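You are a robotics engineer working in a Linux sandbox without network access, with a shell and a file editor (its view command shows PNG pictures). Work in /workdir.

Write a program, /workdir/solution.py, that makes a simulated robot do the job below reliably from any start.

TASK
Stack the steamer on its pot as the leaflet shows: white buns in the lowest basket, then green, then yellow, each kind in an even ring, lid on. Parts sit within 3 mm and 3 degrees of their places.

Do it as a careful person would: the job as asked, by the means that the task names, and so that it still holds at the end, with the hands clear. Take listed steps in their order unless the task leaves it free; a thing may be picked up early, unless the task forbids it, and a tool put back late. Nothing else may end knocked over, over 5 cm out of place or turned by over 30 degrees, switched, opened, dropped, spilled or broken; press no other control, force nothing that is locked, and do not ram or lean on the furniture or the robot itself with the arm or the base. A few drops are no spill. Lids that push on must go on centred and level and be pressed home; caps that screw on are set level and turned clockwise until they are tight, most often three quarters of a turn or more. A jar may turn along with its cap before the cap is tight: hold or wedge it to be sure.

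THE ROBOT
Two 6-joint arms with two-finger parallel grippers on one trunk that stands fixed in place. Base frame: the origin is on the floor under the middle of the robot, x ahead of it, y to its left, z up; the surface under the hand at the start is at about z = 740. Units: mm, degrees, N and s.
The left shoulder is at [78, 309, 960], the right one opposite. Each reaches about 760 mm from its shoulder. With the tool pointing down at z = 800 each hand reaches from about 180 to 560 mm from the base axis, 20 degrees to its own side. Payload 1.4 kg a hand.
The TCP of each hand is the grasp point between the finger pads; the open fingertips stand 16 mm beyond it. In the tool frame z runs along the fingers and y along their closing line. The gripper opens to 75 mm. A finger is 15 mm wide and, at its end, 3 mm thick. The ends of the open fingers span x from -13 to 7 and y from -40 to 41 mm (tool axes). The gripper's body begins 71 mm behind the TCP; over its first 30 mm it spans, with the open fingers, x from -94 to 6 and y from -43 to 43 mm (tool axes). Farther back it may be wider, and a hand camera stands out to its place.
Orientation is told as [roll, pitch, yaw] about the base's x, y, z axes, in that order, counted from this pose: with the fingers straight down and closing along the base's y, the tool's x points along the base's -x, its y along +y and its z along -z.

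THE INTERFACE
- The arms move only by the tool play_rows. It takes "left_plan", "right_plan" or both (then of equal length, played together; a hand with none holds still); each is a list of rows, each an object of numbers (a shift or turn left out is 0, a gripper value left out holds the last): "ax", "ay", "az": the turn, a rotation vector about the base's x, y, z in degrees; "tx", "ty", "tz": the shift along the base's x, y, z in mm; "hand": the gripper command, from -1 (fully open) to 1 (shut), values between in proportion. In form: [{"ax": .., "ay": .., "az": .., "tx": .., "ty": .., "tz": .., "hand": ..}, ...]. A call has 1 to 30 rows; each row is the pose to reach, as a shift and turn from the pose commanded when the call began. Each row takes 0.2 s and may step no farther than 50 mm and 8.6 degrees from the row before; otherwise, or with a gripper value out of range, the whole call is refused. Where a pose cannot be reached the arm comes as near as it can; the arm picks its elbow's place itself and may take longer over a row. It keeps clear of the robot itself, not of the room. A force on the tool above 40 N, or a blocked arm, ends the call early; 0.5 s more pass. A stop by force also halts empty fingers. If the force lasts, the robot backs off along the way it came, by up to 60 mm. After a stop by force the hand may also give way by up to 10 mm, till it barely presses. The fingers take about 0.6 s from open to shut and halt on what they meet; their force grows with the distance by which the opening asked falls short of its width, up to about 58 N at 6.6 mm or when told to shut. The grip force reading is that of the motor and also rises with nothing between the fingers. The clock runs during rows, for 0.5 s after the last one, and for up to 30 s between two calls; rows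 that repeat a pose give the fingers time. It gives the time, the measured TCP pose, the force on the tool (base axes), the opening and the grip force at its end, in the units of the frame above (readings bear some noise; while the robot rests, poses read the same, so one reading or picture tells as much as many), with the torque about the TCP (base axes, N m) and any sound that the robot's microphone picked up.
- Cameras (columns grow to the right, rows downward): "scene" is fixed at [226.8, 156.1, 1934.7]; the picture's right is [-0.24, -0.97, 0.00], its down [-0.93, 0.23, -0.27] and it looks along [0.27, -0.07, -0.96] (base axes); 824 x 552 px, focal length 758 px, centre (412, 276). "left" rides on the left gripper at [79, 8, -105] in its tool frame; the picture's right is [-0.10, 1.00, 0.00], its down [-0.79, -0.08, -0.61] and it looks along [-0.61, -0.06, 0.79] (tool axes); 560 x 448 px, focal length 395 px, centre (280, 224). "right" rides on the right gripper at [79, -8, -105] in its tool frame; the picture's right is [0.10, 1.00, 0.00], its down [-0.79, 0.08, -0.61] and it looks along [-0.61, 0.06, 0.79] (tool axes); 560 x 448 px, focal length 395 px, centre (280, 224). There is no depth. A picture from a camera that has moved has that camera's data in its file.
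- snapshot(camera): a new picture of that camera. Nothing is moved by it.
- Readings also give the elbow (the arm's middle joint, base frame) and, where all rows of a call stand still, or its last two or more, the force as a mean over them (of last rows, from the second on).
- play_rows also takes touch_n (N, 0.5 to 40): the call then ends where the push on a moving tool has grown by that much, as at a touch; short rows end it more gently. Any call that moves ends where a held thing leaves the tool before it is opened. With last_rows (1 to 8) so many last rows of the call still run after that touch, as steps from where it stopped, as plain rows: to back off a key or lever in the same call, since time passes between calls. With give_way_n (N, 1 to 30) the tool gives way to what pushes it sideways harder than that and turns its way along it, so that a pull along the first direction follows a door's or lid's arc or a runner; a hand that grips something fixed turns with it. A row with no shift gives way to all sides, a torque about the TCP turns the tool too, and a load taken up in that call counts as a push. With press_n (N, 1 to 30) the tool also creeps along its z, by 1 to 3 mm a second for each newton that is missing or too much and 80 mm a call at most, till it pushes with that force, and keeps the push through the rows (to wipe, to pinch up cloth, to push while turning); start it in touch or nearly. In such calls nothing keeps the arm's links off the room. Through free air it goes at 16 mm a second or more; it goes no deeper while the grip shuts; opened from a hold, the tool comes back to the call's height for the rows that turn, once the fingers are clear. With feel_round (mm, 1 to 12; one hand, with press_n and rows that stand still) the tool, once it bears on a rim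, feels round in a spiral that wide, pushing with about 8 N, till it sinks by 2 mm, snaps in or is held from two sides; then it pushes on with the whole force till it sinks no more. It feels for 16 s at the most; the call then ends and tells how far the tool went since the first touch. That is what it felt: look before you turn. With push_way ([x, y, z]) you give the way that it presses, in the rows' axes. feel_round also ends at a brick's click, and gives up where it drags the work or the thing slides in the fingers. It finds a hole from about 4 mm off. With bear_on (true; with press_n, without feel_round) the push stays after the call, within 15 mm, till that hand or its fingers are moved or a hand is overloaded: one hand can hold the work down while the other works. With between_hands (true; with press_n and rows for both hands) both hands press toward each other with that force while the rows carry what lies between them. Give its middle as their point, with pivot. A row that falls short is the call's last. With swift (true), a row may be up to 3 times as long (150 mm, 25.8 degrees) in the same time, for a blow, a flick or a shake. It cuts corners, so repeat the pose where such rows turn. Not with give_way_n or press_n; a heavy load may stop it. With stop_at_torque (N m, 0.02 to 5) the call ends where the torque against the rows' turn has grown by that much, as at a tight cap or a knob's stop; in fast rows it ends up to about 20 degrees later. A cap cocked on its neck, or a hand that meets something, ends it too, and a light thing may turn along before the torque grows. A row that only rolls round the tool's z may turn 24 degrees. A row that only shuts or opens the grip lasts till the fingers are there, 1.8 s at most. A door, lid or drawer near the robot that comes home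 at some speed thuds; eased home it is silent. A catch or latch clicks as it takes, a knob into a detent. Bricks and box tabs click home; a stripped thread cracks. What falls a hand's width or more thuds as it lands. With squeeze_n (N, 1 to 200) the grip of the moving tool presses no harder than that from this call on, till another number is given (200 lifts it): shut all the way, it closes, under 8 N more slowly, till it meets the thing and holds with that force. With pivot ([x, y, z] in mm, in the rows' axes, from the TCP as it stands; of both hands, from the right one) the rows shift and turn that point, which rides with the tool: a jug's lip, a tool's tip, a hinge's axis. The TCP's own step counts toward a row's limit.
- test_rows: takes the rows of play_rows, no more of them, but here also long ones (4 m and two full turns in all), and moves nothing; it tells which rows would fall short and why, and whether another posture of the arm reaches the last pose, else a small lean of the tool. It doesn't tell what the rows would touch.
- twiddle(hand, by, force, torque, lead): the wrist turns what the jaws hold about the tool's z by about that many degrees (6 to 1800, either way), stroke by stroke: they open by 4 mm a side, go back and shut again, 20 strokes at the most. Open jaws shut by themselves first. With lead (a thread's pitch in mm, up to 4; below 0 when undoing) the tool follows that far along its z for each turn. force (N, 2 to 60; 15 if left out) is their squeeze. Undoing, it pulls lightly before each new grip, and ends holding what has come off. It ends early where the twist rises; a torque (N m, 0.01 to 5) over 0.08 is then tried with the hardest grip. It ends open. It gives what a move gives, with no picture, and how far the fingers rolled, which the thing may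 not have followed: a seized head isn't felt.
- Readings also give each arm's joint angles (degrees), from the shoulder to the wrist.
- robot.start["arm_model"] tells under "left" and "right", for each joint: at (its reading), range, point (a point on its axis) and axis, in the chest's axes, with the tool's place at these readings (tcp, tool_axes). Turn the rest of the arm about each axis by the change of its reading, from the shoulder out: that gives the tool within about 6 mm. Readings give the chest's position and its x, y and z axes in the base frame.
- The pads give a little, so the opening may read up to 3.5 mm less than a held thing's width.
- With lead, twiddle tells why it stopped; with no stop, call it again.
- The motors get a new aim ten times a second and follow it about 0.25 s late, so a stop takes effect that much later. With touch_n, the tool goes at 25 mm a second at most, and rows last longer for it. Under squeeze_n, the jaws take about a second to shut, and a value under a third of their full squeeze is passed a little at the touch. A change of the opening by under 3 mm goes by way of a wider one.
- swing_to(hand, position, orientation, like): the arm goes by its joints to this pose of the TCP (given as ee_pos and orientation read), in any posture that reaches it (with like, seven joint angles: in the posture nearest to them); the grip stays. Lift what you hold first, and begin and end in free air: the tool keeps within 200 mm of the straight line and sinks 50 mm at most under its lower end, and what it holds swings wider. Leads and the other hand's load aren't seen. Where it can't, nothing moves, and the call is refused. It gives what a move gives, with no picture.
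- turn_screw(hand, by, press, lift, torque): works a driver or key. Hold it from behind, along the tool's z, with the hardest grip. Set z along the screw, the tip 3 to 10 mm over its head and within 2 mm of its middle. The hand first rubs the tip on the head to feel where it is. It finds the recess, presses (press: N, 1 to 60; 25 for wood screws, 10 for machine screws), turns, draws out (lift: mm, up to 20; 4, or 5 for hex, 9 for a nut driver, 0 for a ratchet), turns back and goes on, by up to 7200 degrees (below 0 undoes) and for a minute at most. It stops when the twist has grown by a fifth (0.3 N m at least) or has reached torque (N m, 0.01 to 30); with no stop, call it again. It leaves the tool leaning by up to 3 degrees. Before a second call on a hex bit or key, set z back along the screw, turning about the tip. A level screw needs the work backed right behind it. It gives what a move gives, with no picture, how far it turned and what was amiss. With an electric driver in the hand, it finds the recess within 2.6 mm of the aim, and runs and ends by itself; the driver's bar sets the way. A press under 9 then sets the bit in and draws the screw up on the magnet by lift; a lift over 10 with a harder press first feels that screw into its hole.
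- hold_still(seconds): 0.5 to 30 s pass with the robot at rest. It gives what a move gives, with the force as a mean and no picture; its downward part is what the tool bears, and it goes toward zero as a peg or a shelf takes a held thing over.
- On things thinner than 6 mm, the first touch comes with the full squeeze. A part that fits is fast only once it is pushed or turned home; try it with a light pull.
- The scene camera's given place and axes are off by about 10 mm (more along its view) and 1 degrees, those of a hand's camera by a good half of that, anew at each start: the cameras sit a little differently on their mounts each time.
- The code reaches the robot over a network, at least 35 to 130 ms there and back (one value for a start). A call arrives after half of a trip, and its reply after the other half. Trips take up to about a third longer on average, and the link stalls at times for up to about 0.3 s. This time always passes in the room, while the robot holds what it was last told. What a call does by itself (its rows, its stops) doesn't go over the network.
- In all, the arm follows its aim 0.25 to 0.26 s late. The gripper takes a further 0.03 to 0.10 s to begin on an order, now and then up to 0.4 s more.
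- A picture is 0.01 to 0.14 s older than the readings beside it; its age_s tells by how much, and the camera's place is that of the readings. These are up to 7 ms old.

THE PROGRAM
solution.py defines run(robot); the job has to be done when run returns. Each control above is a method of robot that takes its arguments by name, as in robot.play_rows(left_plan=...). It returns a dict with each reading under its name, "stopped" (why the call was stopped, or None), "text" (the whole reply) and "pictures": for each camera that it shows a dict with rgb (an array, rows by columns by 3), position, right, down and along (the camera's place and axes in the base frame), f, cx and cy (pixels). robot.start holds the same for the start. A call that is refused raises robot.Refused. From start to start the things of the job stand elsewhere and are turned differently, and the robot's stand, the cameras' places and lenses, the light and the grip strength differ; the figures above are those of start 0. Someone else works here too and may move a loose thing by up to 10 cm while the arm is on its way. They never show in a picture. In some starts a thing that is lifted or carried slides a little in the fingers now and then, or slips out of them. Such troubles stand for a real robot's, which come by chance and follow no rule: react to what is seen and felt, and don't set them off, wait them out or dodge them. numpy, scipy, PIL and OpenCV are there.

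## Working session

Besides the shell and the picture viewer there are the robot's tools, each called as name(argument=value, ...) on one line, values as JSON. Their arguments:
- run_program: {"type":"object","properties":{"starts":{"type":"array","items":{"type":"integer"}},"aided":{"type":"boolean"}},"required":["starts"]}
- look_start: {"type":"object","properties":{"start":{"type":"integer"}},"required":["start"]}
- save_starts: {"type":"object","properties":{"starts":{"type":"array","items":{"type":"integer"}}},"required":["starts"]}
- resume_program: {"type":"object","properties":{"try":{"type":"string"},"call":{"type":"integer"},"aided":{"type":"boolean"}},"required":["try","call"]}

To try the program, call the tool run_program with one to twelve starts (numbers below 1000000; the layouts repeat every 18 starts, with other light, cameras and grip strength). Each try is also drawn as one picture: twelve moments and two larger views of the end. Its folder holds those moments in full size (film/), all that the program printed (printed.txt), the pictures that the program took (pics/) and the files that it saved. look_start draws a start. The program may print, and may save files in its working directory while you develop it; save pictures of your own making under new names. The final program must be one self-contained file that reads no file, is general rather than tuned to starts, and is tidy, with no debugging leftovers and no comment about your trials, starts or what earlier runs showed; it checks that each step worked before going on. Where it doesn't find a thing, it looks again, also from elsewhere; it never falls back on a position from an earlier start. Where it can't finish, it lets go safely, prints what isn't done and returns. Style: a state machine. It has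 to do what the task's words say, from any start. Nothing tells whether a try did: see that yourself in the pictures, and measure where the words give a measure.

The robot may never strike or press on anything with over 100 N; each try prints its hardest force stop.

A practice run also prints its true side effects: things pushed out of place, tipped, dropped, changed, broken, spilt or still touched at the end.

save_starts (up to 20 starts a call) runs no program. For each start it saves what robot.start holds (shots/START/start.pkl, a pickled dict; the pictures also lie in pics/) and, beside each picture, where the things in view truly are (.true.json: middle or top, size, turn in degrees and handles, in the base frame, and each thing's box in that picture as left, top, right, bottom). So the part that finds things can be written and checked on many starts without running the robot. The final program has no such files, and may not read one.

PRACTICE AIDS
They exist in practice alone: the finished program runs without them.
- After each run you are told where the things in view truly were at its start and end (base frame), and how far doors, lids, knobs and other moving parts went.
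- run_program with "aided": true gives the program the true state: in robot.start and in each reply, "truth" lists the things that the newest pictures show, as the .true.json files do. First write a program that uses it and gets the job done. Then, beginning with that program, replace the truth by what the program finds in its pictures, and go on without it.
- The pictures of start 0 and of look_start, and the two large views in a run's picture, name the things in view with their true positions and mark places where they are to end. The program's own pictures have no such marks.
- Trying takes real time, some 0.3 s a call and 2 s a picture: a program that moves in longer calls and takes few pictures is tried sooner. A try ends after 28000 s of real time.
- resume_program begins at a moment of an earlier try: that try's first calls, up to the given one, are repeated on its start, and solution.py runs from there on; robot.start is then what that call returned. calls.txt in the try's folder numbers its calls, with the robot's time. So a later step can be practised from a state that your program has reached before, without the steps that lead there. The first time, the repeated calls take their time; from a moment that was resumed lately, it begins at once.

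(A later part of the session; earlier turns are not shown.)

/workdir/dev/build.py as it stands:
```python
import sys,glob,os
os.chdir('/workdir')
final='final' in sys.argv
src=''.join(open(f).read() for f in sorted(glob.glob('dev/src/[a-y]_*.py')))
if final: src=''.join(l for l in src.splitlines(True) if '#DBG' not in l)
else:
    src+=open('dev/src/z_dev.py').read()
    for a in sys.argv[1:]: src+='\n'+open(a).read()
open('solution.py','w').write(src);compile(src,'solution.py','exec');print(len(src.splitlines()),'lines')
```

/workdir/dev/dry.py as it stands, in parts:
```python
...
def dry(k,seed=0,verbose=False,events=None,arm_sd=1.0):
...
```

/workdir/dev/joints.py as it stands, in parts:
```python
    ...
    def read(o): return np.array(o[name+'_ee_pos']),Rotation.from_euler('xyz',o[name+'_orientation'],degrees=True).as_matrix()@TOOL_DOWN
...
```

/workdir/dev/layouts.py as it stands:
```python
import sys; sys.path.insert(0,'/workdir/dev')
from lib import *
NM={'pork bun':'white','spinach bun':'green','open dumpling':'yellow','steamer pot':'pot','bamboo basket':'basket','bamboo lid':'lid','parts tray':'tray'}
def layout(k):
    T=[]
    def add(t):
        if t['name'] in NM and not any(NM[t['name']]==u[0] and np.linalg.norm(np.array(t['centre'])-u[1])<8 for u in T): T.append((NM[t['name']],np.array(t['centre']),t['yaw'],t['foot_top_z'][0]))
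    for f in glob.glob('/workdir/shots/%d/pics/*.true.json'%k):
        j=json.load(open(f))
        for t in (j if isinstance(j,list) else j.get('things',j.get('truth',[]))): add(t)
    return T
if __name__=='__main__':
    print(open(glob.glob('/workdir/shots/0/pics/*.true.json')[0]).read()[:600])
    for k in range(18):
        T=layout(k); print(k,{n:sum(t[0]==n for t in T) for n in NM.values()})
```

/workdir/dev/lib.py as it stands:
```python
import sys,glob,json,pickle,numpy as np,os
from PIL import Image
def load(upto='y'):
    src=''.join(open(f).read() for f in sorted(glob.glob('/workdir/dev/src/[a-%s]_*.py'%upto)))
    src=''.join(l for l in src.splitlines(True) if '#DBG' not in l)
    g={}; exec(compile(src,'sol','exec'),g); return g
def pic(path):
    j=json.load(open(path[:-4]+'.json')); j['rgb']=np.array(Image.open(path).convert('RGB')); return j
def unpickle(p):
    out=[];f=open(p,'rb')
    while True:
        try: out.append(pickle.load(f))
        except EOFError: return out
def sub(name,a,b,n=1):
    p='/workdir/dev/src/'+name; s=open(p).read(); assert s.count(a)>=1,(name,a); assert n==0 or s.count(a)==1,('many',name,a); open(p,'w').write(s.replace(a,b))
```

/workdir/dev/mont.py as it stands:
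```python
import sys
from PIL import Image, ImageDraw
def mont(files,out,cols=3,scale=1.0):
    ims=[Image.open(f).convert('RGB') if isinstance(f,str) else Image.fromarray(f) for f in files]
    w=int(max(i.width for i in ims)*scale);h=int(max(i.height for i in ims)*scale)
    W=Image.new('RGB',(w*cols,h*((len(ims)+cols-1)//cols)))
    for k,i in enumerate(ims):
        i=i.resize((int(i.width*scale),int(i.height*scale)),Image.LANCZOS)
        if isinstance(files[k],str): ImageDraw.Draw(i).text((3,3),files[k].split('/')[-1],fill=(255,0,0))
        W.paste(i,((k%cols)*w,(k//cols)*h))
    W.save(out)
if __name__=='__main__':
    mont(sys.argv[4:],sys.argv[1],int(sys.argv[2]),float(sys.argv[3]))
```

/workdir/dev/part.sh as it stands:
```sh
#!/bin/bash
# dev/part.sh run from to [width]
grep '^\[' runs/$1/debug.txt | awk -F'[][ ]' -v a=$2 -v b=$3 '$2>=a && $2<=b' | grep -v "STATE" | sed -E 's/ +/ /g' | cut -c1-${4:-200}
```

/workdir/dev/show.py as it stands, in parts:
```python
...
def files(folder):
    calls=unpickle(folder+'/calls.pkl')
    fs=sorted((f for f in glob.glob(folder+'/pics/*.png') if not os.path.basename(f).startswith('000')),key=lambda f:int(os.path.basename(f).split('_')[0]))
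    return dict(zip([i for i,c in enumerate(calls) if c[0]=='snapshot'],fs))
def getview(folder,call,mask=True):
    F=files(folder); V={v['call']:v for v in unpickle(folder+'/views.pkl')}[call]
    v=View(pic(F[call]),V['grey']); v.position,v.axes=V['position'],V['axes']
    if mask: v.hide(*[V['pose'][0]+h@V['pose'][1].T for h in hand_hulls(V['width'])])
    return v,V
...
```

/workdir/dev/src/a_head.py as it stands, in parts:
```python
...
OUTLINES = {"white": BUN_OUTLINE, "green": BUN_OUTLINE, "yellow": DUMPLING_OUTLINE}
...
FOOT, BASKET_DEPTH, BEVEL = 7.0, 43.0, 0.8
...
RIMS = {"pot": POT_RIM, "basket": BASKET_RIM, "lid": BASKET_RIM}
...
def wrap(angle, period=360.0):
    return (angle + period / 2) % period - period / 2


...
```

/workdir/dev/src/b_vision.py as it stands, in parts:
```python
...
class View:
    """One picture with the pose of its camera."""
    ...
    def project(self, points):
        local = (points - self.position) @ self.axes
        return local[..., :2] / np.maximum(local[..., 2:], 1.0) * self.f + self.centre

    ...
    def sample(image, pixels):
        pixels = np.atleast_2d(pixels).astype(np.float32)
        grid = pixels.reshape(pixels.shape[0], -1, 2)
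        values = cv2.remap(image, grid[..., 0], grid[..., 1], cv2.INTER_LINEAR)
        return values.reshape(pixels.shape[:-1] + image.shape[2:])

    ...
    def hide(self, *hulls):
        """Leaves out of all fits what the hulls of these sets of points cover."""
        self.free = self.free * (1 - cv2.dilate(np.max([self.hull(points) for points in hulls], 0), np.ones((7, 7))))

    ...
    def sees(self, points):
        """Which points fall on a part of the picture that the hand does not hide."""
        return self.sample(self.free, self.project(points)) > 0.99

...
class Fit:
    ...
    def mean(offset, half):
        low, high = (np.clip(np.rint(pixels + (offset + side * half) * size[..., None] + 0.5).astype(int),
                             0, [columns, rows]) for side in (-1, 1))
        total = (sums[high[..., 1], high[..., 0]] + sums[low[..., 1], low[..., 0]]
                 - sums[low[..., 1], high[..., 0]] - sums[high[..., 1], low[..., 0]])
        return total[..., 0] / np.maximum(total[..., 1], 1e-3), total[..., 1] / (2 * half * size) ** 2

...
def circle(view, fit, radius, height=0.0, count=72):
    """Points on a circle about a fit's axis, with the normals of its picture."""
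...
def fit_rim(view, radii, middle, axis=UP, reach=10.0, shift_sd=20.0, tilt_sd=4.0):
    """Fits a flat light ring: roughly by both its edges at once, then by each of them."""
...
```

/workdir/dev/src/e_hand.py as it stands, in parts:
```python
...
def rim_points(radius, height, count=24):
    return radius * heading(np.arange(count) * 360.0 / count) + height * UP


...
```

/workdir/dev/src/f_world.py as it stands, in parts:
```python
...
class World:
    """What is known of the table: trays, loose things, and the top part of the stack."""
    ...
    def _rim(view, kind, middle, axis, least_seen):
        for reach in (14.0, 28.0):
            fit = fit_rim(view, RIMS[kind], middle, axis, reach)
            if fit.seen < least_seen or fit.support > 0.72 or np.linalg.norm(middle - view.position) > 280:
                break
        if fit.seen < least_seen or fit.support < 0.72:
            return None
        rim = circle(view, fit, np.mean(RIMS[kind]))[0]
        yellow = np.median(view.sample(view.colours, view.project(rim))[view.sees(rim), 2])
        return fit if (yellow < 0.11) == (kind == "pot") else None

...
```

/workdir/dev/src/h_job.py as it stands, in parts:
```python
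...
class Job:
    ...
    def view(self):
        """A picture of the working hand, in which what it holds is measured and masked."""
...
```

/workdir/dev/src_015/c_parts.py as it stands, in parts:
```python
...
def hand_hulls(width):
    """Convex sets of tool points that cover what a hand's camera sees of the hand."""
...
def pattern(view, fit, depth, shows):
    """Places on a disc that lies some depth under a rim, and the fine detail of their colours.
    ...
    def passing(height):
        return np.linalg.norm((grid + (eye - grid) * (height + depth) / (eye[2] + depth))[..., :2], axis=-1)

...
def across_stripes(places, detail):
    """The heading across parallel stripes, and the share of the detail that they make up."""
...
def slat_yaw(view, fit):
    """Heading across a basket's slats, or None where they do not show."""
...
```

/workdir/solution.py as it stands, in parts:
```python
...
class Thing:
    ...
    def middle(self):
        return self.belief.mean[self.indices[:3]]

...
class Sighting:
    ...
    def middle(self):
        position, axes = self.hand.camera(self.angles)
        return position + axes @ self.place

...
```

View /tmp/m.png

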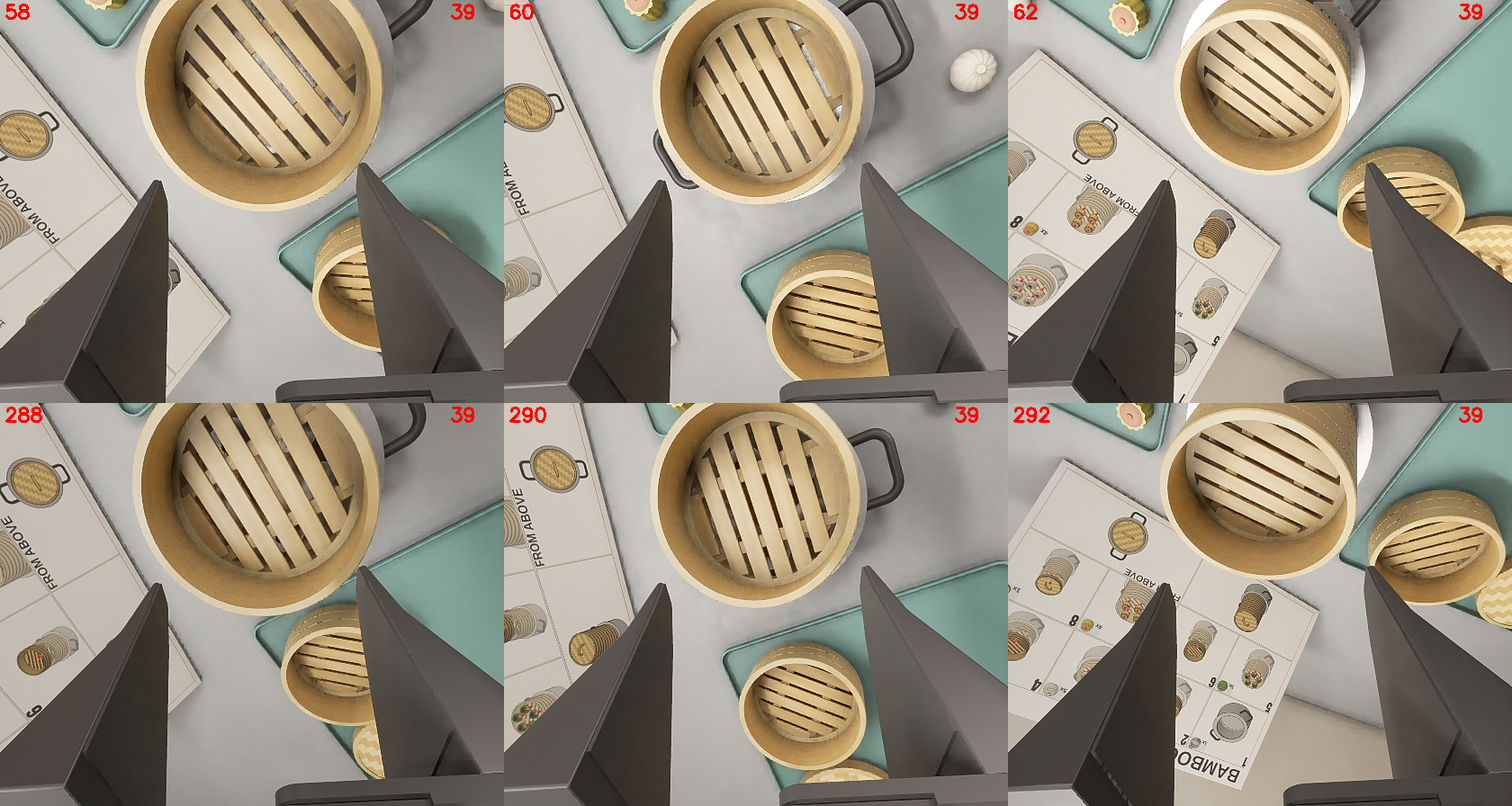

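```bash
cd /workdir/dev; cat > t61.py <<'EOF'
from show import *
for run in sys.argv[1:]:
    folder='/workdir/runs/'+run; F=files(folder); out=[]
    for V in unpickle(folder+'/views.pkl'):
        if V['hold']: continue
        B=[t for t in V['things'] if t[0]=='basket' and np.linalg.norm(t[1]-V['position'])<330]
        if not B or any(t[0] in OUTLINES and np.hypot(*(t[1]-b[1])[:2])<60 and abs(t[1][2]-b[1][2])<45 for t in V['things'] for b in B): continue
        v=View(pic(F[V['call']]),V['grey']); v.position,v.axes=V['position'],V['axes']; v.hide(*[V['pose'][0]+h@V['pose'][1].T for h in hand_hulls(V['width'])])
        for k,m,y,a,st in B:
            if v.sees(m+rim_points(70,0)).mean()<0.6: continue
            fit=World._rim(v,k,m,a,0.28)
            if fit is None: continue
            places,(light,_,_)=pattern(v,fit,BASKET_DEPTH,lambda passing:(passing(-BASKET_DEPTH)<52)&(passing(0)<60))
            if len(places)<3500: continue
            yaw,share=across_stripes(places,np.tanh(light/0.3)); out.append('%d:%d:%.2f:%.1f'%(V['call'],m[2],share,wrap(yaw-y,180)))
    print(run,' '.join(out),flush=True)
EOF
timeout 500 python3 t61.py 015_start39 015_start38 015_start41 015_start45 015_start50 015_start53| cut -c1-900;  cut -c1-200 /tmp/d0.txt | tail -n +5
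```

```text
015_start39 98:862:0.83:-0.3 322:909:0.84:-0.1
015_start38 62:862:0.85:0.0 450:796:0.84:-0.4 456:797:0.80:0.1 459:796:0.83:-0.2 468:797:0.81:0.0 471:797:0.81:0.1 542:909:0.86:0.0 736:956:0.86:0.3
015_start41 8:796:0.83:0.1 61:862:0.86:-0.0 98:861:0.83:-0.1 452:910:0.86:-0.1 730:956:0.87:0.2 784:956:0.87:1.9 919:955:0.75:0.1 1007:955:0.55:0.1 1056:955:0.74:0.1 1334:955:0.30:-0.1
015_start45 59:862:0.85:-0.3 235:910:0.86:-0.2 458:957:0.85:-0.1
015_start50 81:797:0.85:0.2 85:797:0.82:-0.2 116:863:0.86:-0.5 359:797:0.81:-0.1 388:909:0.86:-0.6 577:957:0.86:-0.0 753:955:0.33:0.7
015_start53 62:864:0.86:-0.0 253:909:0.87:0.2 477:956:0.85:-0.0
layout 12 ['The steamer is stacked and filled.'] calls 531 t 944 cpu 104 takes 24 setbacks 0 worst 0.7 528 pwwwwwbgggggbyyyybl
     STATE examine 2 53 218
layout 13 ['The steamer is stacked and filled.'] calls 493 t 802 cpu 40 takes 18 setbacks 0 worst 2.6 302 pwwwwwbgggggbyyyybl
```

```bash
cd /workdir/dev; cat > t62.py <<'EOF'
from show import *
folder='/workdir/runs/015_start39'
for c in (58,60,62,288,290,292):
    v,V=getview(folder,c)
    for k,m,y,a,st in V['things']:
        if k=='basket' and m[2]>850:
            for reach in (14.,28.):
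                f=fit_rim(v,RIMS[k],m,a,reach); print(c,m.round(1),reach,(f.origin-m).round(1),round(f.support,2),round(f.seen,2),slat_yaw(v,f),round(y,1))
    print([(k,m.round().tolist()) for k,m,y,a,st in V['things'] if np.hypot(m[0]-464,m[1]-83)<70])
EOF
python3 t62.py | cut -c1-200; cd ..; dev/part.sh 015_start39 52 59 220 | head
```

```text
58 [464.9  82.6 862.7] 14.0 [-0.2  1.9 -1.4] 0.96 0.75 -1.0524591989305203 -1.3
58 [464.9  82.6 862.7] 28.0 [-0.2  1.9 -1.4] 0.97 0.75 -1.05532618061232 -1.3
[('basket', [465.0, 83.0, 863.0])]
60 [464.9  82.6 862.7] 14.0 [ 1.   1.5 -1.2] 0.94 0.83 -1.122245000758665 -1.3
60 [464.9  82.6 862.7] 28.0 [ 1.   1.5 -1.2] 0.95 0.83 -1.12517051180339 -1.3
[('basket', [465.0, 83.0, 863.0])]
62 [464.9  82.6 862.7] 14.0 [-0.2  0.6 -1.8] 0.97 1.0 -1.4040066574607413 -1.3
62 [464.9  82.6 862.7] 28.0 [-0.2  0.6 -1.8] 0.97 1.0 -1.4042371512817147 -1.3
[('basket', [465.0, 83.0, 863.0])]
288 [464.5  82.1 909.6] 14.0 [ 0.6  1.2 -1.4] 0.98 0.76 178.43690130370862 -1.3
288 [464.5  82.1 909.6] 28.0 [ 0.6  1.2 -1.4] 0.98 0.76 178.43835088612116 -1.3
[('white', [435.0, 105.0, 832.0]), ('white', [434.0, 61.0, 832.0]), ('white', [478.0, 119.0, 832.0]), ('white', [475.0, 46.0, 832.0]), ('white', [504.0, 82.0, 832.0]), ('basket', [465.0, 82.0, 910.0])
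290 [464.5  82.1 909.6] 14.0 [ 1.1  0.3 -1.5] 0.99 0.83 178.46245198828538 -1.3
290 [464.5  82.1 909.6] 28.0 [ 1.1  0.3 -1.5] 0.99 0.83 178.46341532746328 -1.3
[('white', [435.0, 105.0, 832.0]), ('white', [434.0, 61.0, 832.0]), ('white', [478.0, 119.0, 832.0]), ('white', [475.0, 46.0, 832.0]), ('white', [504.0, 82.0, 832.0]), ('basket', [465.0, 82.0, 910.0])
292 [464.5  82.1 909.6] 14.0 [ 0.6 -0.3 -1.9] 1.0 1.0 178.20381887353258 -1.3
292 [464.5  82.1 909.6] 28.0 [ 0.6 -0.3 -1.9] 1.0 1.0 178.20341908599684 -1.3
[('white', [435.0, 105.0, 832.0]), ('white', [434.0, 61.0, 832.0]), ('white', [478.0, 119.0, 832.0]), ('white', [475.0, 46.0, 832.0]), ('white', [504.0, 82.0, 832.0]), ('basket', [465.0, 82.0, 910.0])
[52 97 34] slide [-0.2 0.2 1.2] [ 0.1 -0.1 0.1] err [ 0.2 -0.5 -1.6] lag [-0.5 -1.1 4. ]
[52 97 34] seated [488. 145.3 856.1] (-26 19 2) w 5.9 50.6 F [-0.5, 0.4, -2.6] lag [-0.5 -1.1 4. ] [-0.1 -0.5 -1.5] ('held', [464.9, 82.6, 862.7])
[53 98 34] released [487.6 144.9 856.1] (-26 19 2) w 22.0 0.0 F [0.2, 0.2, -0.4] lag [-0.1 -0.7 4. ] ('held', [464.5, 82.2, 862.7])
[54 100 34] slide [ 0.5 0.5 12. ] [-0. -0. -0.] err [-1. -0.6 0.6] lag [ 0.9 -0.1 3.4]
[55 100 34] slide [ 1.1 0.7 13.4] [-0.1 0. -0. ] err [-0.6 -0.5 -1.4] lag [1.6 0.5 4.7]
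[58 106 35] look left [456. 108. 951.] (50 -8 -12) jump [ 0.7 -0.3 0.4] [-0.2 -0.3 -0.1] b
```

```bash
cd /workdir/dev; sed -n 1,75p src/b_vision.py; cat > t63.py <<'EOF'
from show import *
for run in sys.argv[1:]:
    folder='/workdir/runs/'+run; F=files(folder); out={k:[] for k in RIMS}
    VV=unpickle(folder+'/views.pkl')
    for V in VV[:22]+VV[22:120:5]:
        v=View(pic(F[V['call']]),V['grey']); v.position,v.axes=V['position'],V['axes']; v.hide(*[V['pose'][0]+h@V['pose'][1].T for h in hand_hulls(V['width'])])
        if V['hold']: continue
        for k,m,y,a,st in V['things']:
            if k not in RIMS or v.sees(m+rim_points(70,0)).mean()<0.5: continue
            fit=fit_rim(v,RIMS[k],m,a,14.)
            if fit.support<0.8 or fit.seen<0.3: continue
            rim=circle(v,fit,np.mean(RIMS[k]))[0]; c=np.median(v.sample(v.colours,v.project(rim))[v.sees(rim)],0); out[k].append(c)
    print(run,*['%s y %.2f..%.2f r %.2f..%.2f l %.2f..%.2f |'%(k,*[f(np.array(o)[:,i]) for i in(2,1,0) for f in(np.min,np.max)]) for k,o in out.items() if o],flush=True)
EOF
timeout 560 python3 t63.py 015_start39 015_start38 015_start40 015_start41 015_start44 015_start45 015_start46 015_start48 015_start50 015_start51 015_start52 015_start53| cut -c1-260
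```

```text
# ---------------------------------------------------------------- pictures

def log_colours(rgb):
    """Brightness, red over green and green over blue, as logarithms."""
    log = np.log(cv2.GaussianBlur(rgb, (0, 0), 0.9) + 8.0)
    return np.dstack([log[..., 1], log[..., 0] - log[..., 1], log[..., 1] - log[..., 2]])


def table_grey(colours):
    """The commonest light neutral colour, which is the table's."""
    light, red, yellow = colours[::3, ::3].reshape(-1, 3).T
    neutral = (light > 4.45) & (abs(red) < 0.2) & (abs(yellow) < 0.2) & (red - yellow > -0.12)
    if neutral.sum() < 300:
        return np.array([5.0, 0.0, 0.05], np.float32)
    return np.median(np.c_[light, red, yellow][neutral], axis=0)


class View:
    """One picture with the pose of its camera."""

    def __init__(self, picture, grey=None):
        self.rgb = np.asarray(picture["rgb"], np.float32)
        self.f = picture["f"]
        self.centre = np.array([picture["cx"], picture["cy"]]) - 0.5
        self.position = np.array(picture["position"], float)
        axes = np.c_[picture["right"], picture["down"], picture["along"]]
        self.axes = Rotation.from_matrix(axes).as_matrix()
        colours = log_colours(self.rgb)
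        self.grey = table_grey(colours) if grey is None else grey
        self.colours = colours - self.grey
        self.light = np.ascontiguousarray(self.colours[..., 0])
        self.free = np.pad(np.ones(np.subtract(self.light.shape, 6), np.float32), 3)
        self._likeness = {}

    def project(self, points):
        local = (points - self.position) @ self.axes
        return local[..., :2] / np.maximum(local[..., 2:], 1.0) * self.f + self.centre

    def rays(self, pixels):
        flat = (pixels - self.centre) / self.f
        return unit(np.concatenate([flat, np.ones_like(flat[..., :1])], -1) @ self.axes.T)

    def on_plane(self, pixels, z):
        rays = self.rays(pixels)
        return self.position + rays * (z - self.position[2]) / np.minimum(rays[..., 2:], -1e-3)

    @staticmethod
    def sample(image, pixels):
        pixels = np.atleast_2d(pixels).astype(np.float32)
        grid = pixels.reshape(pixels.shape[0], -1, 2)
        values = cv2.remap(image, grid[..., 0], grid[..., 1], cv2.INTER_LINEAR)
        return values.reshape(pixels.shape[:-1] + image.shape[2:])

    def hull(self, points):
        pixels = np.clip(np.rint(self.project(points)), -20000, 20000).astype(np.int32)
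        return cv2.fillConvexPoly(np.zeros_like(self.free), cv2.convexHull(pixels), 1.0)

    def hide(self, *hulls):
        """Leaves out of all fits what the hulls of these sets of points cover."""
        self.free = self.free * (1 - cv2.dilate(np.max([self.hull(points) for points in hulls], 0), np.ones((7, 7))))

    def keep(self, points):
        self.free = self.free * self.hull(points)

    def sees(self, points):
        """Which points fall on a part of the picture that the hand does not hide."""
        return self.sample(self.free, self.project(points)) > 0.99

    def likeness(self, kind):
        """How much each pixel looks like this kind of thing, from 0 to 1."""
        if kind not in self._likeness:
            light, red, yellow = np.moveaxis(self.colours, -1, 0)
            if kind == "green":
                like = np.minimum(ramp(yellow, 0.15, 0.38), ramp(-red, 0.02, 0.14))
015_start39 pot y -0.02..0.02 r -0.01..0.02 l -0.25..0.35 | basket y 0.10..0.27 r 0.04..0.10 l 0.04..0.29 |
015_start38 pot y -0.05..-0.03 r -0.05..-0.01 l 0.38..0.43 | basket y 0.23..0.29 r 0.09..0.14 l -0.01..0.29 | lid y 0.23..0.23 r 0.11..0.11 l 0.19..0.19 |
015_start40 pot y -0.03..0.02 r -0.00..0.02 l -0.02..0.50 | basket y 0.24..0.30 r 0.11..0.14 l -0.02..0.32 |
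015_start41 pot y -0.04..0.01 r -0.02..0.01 l -0.03..0.43 | basket y 0.23..0.30 r 0.09..0.14 l 0.02..0.30 |
015_start44 pot y -0.04..0.03 r -0.01..0.02 l 0.13..0.41 | basket y 0.26..0.29 r 0.12..0.14 l -0.08..0.14 |
015_start45 pot y -0.02..0.02 r 0.00..0.03 l -0.13..0.38 | basket y 0.23..0.27 r 0.11..0.11 l 0.07..0.25 | lid y 0.25..0.29 r 0.11..0.13 l 0.13..0.26 |
015_start46 pot y -0.02..0.02 r -0.00..0.02 l -0.03..0.42 | basket y 0.18..0.27 r 0.08..0.13 l 0.09..0.34 |
015_start48 pot y -0.03..0.03 r 0.00..0.03 l 0.08..0.50 | basket y 0.23..0.29 r 0.11..0.14 l 0.07..0.36 |
015_start50 pot y -0.04..0.02 r -0.01..0.03 l -0.16..0.56 | basket y 0.19..0.26 r 0.09..0.11 l 0.25..0.42 | lid y 0.22..0.25 r 0.09..0.13 l 0.15..0.42 |
015_start51 pot y 0.00..0.02 r 0.01..0.02 l 0.06..0.44 | basket y 0.25..0.29 r 0.12..0.14 l 0.19..0.39 |
015_start52 pot y -0.03..0.02 r -0.01..0.02 l -0.14..0.45 | basket y 0.23..0.30 r 0.10..0.13 l 0.04..0.40 | lid y 0.24..0.24 r 0.11..0.11 l 0.16..0.16 |
015_start53 pot y -0.03..-0.02 r -0.00..-0.00 l 0.38..0.49 | basket y 0.25..0.31 r 0.12..0.15 l 0.05..0.28 |
```

```bash
cd /workdir/dev; python3 - <<'EOF'
s=open('t63.py').read()
s=s.replace("rim=circle(v,fit,np.mean(RIMS[k]))[0]; c=np.median(v.sample(v.colours,v.project(rim))[v.sees(rim)],0)","rim=np.vstack([circle(v,fit,r)[0] for r in(np.mean(RIMS[k]),RIMS[k][0]-4)]); c=np.percentile(v.sample(v.colours,v.project(rim))[v.sees(rim)],70,axis=0)")
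open('t63.py','w').write(s)
EOF
timeout 560 python3 t63.py 015_start39 015_start38 015_start46 015_start50 015_start51 015_start44 015_start48| cut -c1-260; cut -c1-200 /tmp/d0.txt | tail -n +7
```

```text
015_start39 pot y -0.01..0.02 r 0.01..0.02 l -0.08..0.38 | basket y 0.34..0.46 r 0.15..0.24 l 0.04..0.27 |
015_start38 pot y -0.02..-0.01 r -0.00..0.00 l 0.40..0.43 | basket y 0.24..0.45 r 0.13..0.26 l -0.04..0.27 | lid y 0.27..0.27 r 0.13..0.13 l 0.24..0.24 |
015_start46 pot y -0.01..0.02 r 0.00..0.02 l -0.03..0.42 | basket y 0.32..0.49 r 0.15..0.27 l 0.05..0.33 |
015_start50 pot y -0.03..0.02 r -0.00..0.03 l -0.10..0.57 | basket y 0.28..0.42 r 0.12..0.24 l 0.19..0.45 | lid y 0.28..0.30 r 0.12..0.15 l 0.20..0.45 |
015_start51 pot y -0.00..0.02 r 0.01..0.02 l 0.05..0.49 | basket y 0.32..0.39 r 0.17..0.20 l 0.17..0.37 |
015_start44 pot y -0.03..0.03 r -0.01..0.02 l -0.04..0.39 | basket y 0.33..0.43 r 0.18..0.22 l -0.12..0.13 |
015_start48 pot y -0.02..0.03 r 0.00..0.03 l 0.08..0.52 | basket y 0.29..0.42 r 0.15..0.22 l 0.05..0.35 |
layout 13 ['The steamer is stacked and filled.'] calls 493 t 802 cpu 40 takes 18 setbacks 0 worst 2.6 302 pwwwwwbgggggbyyyybl
     STATE search 1 23
layout 14 ['The steamer is stacked and filled.'] calls 469 t 762 cpu 52 takes 21 setbacks 0 worst -4.6 252 pwwwwwbgggggbyyyybl
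```

```bash
cd /workdir/dev; cat > ed_tmp.py <<'EOF'
from lib import *
sub('f_world.py','''        rim = circle(view, fit, np.mean(RIMS[kind]))[0]
        yellow = np.median(view.sample(view.colours, view.project(rim))[view.sees(rim), 2])
''','''        rings = np.vstack([circle(view, fit, radius)[0] for radius in (np.mean(RIMS[kind]), RIMS[kind][0] - 4)])
        yellow = np.percentile(view.sample(view.colours, view.project(rings))[view.sees(rings), 2], 70)
''')
EOF
python3 ed_tmp.py; rm ed_tmp.py; (timeout 400 python3 dry.py 15,17,1 1 e > /tmp/d0.txt 2>&1 &) ; timeout 300 python3 dry.py 14 0 v > /tmp/d14.txt; awk '{n=substr($1,2)+0} n>=244 && n<=258' /tmp/d14.txt | cut -c1-170 | head -30; sleep 200; cut -c1-200 /tmp/d0.txt
```

```text
[246 404]  look left [457.  80. 995.] bygg
[246 404] CHECK green [[-1.2, 0.0, 0.0]]
[246 404] STATE choose
[246 404] CHOSEN left green [ 239.5 -180.5  753.1] tool (-144 40 0) goal [404. 560. 753.] None
[246 404] STATE approach
[249 411]  look left [ 242. -178.  798.] gg
[249 411] STATE take
[250 412]   slide [  0.2  -0.7 -19.8] [-0.1  0.  -0. ] err [-0.  0. -0.] lag [0. 0. 0.]
[251 413]   slide [  0.2  -0.2 -11.7] [ 0.  0. -0.] err [-0.  0. -0.] lag [0. 0. 0.]
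[252 414] TOUCH -4.6
[252 414]   slide [ 0.2 -0.1 -8. ] [ 0.  0. -0.] err [-0.  0. -0.] lag [0. 0. 0.]
[253 415] TOUCH -4.6
[254 416]   slide [-0.8  0.8 40.2] [-0. -0.  0.] err [-0.  0. -0.] lag [0. 0. 0.]
[254 416] STATE carry
[254 416]   set-down yaw 225.0 clear 7.6 tool (81 40 -0)
[257 429]   hold green [ 1.2 -0.   6.7] fit [ 1.5 -0.2  7. ] 1.0 1.0
[257 429]  look left [404. 556. 799.] 
[257 429] STATE set_down
[258 430]   slide [ -0.    0.4 -19.2] [-0.   0.1  0. ] err [-0. -0. -0.] lag [0. 0. 0.]
layout 15 ['The steamer is stacked and filled.'] calls 608 t 1010 cpu 204 takes 27 setbacks 2 worst 0.4 213 pwwwwwbgggggbyyyybl

     TOUCH 2 252:-4.6 253:-4.6
layout 15 ['Not done: the yellow buns, the lid. Last trouble: the next part is not found or cannot be gripped.'] calls 604 t 1014 cpu 183 takes 21 setbacks 5 worst -0.4 169 pwwwwwbgggggbyyyb
     STATE search 5 23 539 546 565 584
     TROUBLE the next part is not found or cannot be gripped 5 538 545 564 583 602
     STATE examine 4 542 561 580 599
     route score inf 9 562 562 562 581 581 581 600 600 600
layout 17 ['The steamer is stacked and filled.'] calls 503 t 828 cpu 58 takes 18 setbacks 0 worst -1.7 361 pwwwwwbgggggbyyyybl
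     STATE search 1 23
     STATE examine 1 272
```

```bash
cd /workdir; python3 dev/build.py; python3 -c "import ast;ast.parse(open('solution.py').read())"; rm -rf dev/src_016; cp -r dev/src dev/src_016; cd dev; cat > t60.py <<'EOF'
import sys
k,seed=int(sys.argv[1]),int(sys.argv[2]); ev=0.1 if 'e' in sys.argv else None
import dry as D, numpy as np
j,things,LOG=D.dry(k,seed,False,ev)
for s in LOG:
    if 'EVENT' in s or 'CHOSEN' in s: print(s[:160])
for t in things: print(t.kind,t.middle.round(),t.tipped)
EOF
timeout 500 python3 t60.py 15 1 e| tail -32
```

```text
2399 lines
[353 583] CHOSEN left green [355.6 -64.3 757. ] tool (-54 40 0) goal [524.4 160.3 879.2] None
[373 618] CHOSEN right green [ 665.2 -123.6  753.2] tool (0 45 0) goal [356. -64. 757.] None
[390 647] CHOSEN left green [355.5 -63.8 757. ] tool (-54 35 0) goal [550.4 197.  879.2] None
[409 678] CHOSEN left basket [558.  412.2 798. ] tool (12 20 0) goal [512.1 196.5 956.1] 0.671847725501662
[434 716] CHOSEN left yellow [510.  -30.9 757.2] tool (-36 25 -0) goal [477.2 196.1 926.2] None
[454 750] CHOSEN left yellow [410.9  16.6 756.9] tool (-42 48 -0) goal [511.7 231.3 926.2] None
[475 786] CHOSEN left yellow [340.9 215.9 752.9] tool (-90 48 0) goal [512.5 161.7 926.1] None
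[497 825] CHOSEN right yellow [ 612.7 -280.   753. ] tool (6 25 0) goal [356. -16. 757.] None
[506 842] EVENT drop yellow [468. -77. 761.] True
[520 873] CHOSEN left yellow [469.2 -71.  760.9] tool (-97 53 4) goal [372.   0. 757.] None
[542 910] CHOSEN left yellow [3.718e+02 4.000e-01 7.613e+02] tool (31 -14 -2) goal [372.   0. 757.] None
[563 942] CHOSEN left yellow [ 3.719e+02 -5.000e-01  7.570e+02] tool (-42 30 0) goal [546.9 196.9 926.2] None
[582 971] CHOSEN left lid [553.1 575.1 768. ] tool (93 -0 -25) goal [512.2 196.6 973.1] 0.6958873442325971
pot [513. 190. 815.] False
basket [513. 190. 862.] False
white [551. 190. 832.] False
white [524. 226. 832.] False
white [481. 213. 832.] False
white [482. 167. 832.] False
white [525. 154. 832.] False
basket [513. 190. 909.] False
green [525. 154. 879.] False
green [482. 213. 879.] False
green [551. 190. 879.] False
green [525. 226. 879.] False
green [482. 167. 879.] False
basket [513. 190. 956.] False
yellow [512. 224. 926.] False
yellow [513. 156. 926.] False
lid [513. 190. 973.] False
yellow [478. 190. 926.] False
yellow [547. 190. 926.] False
```

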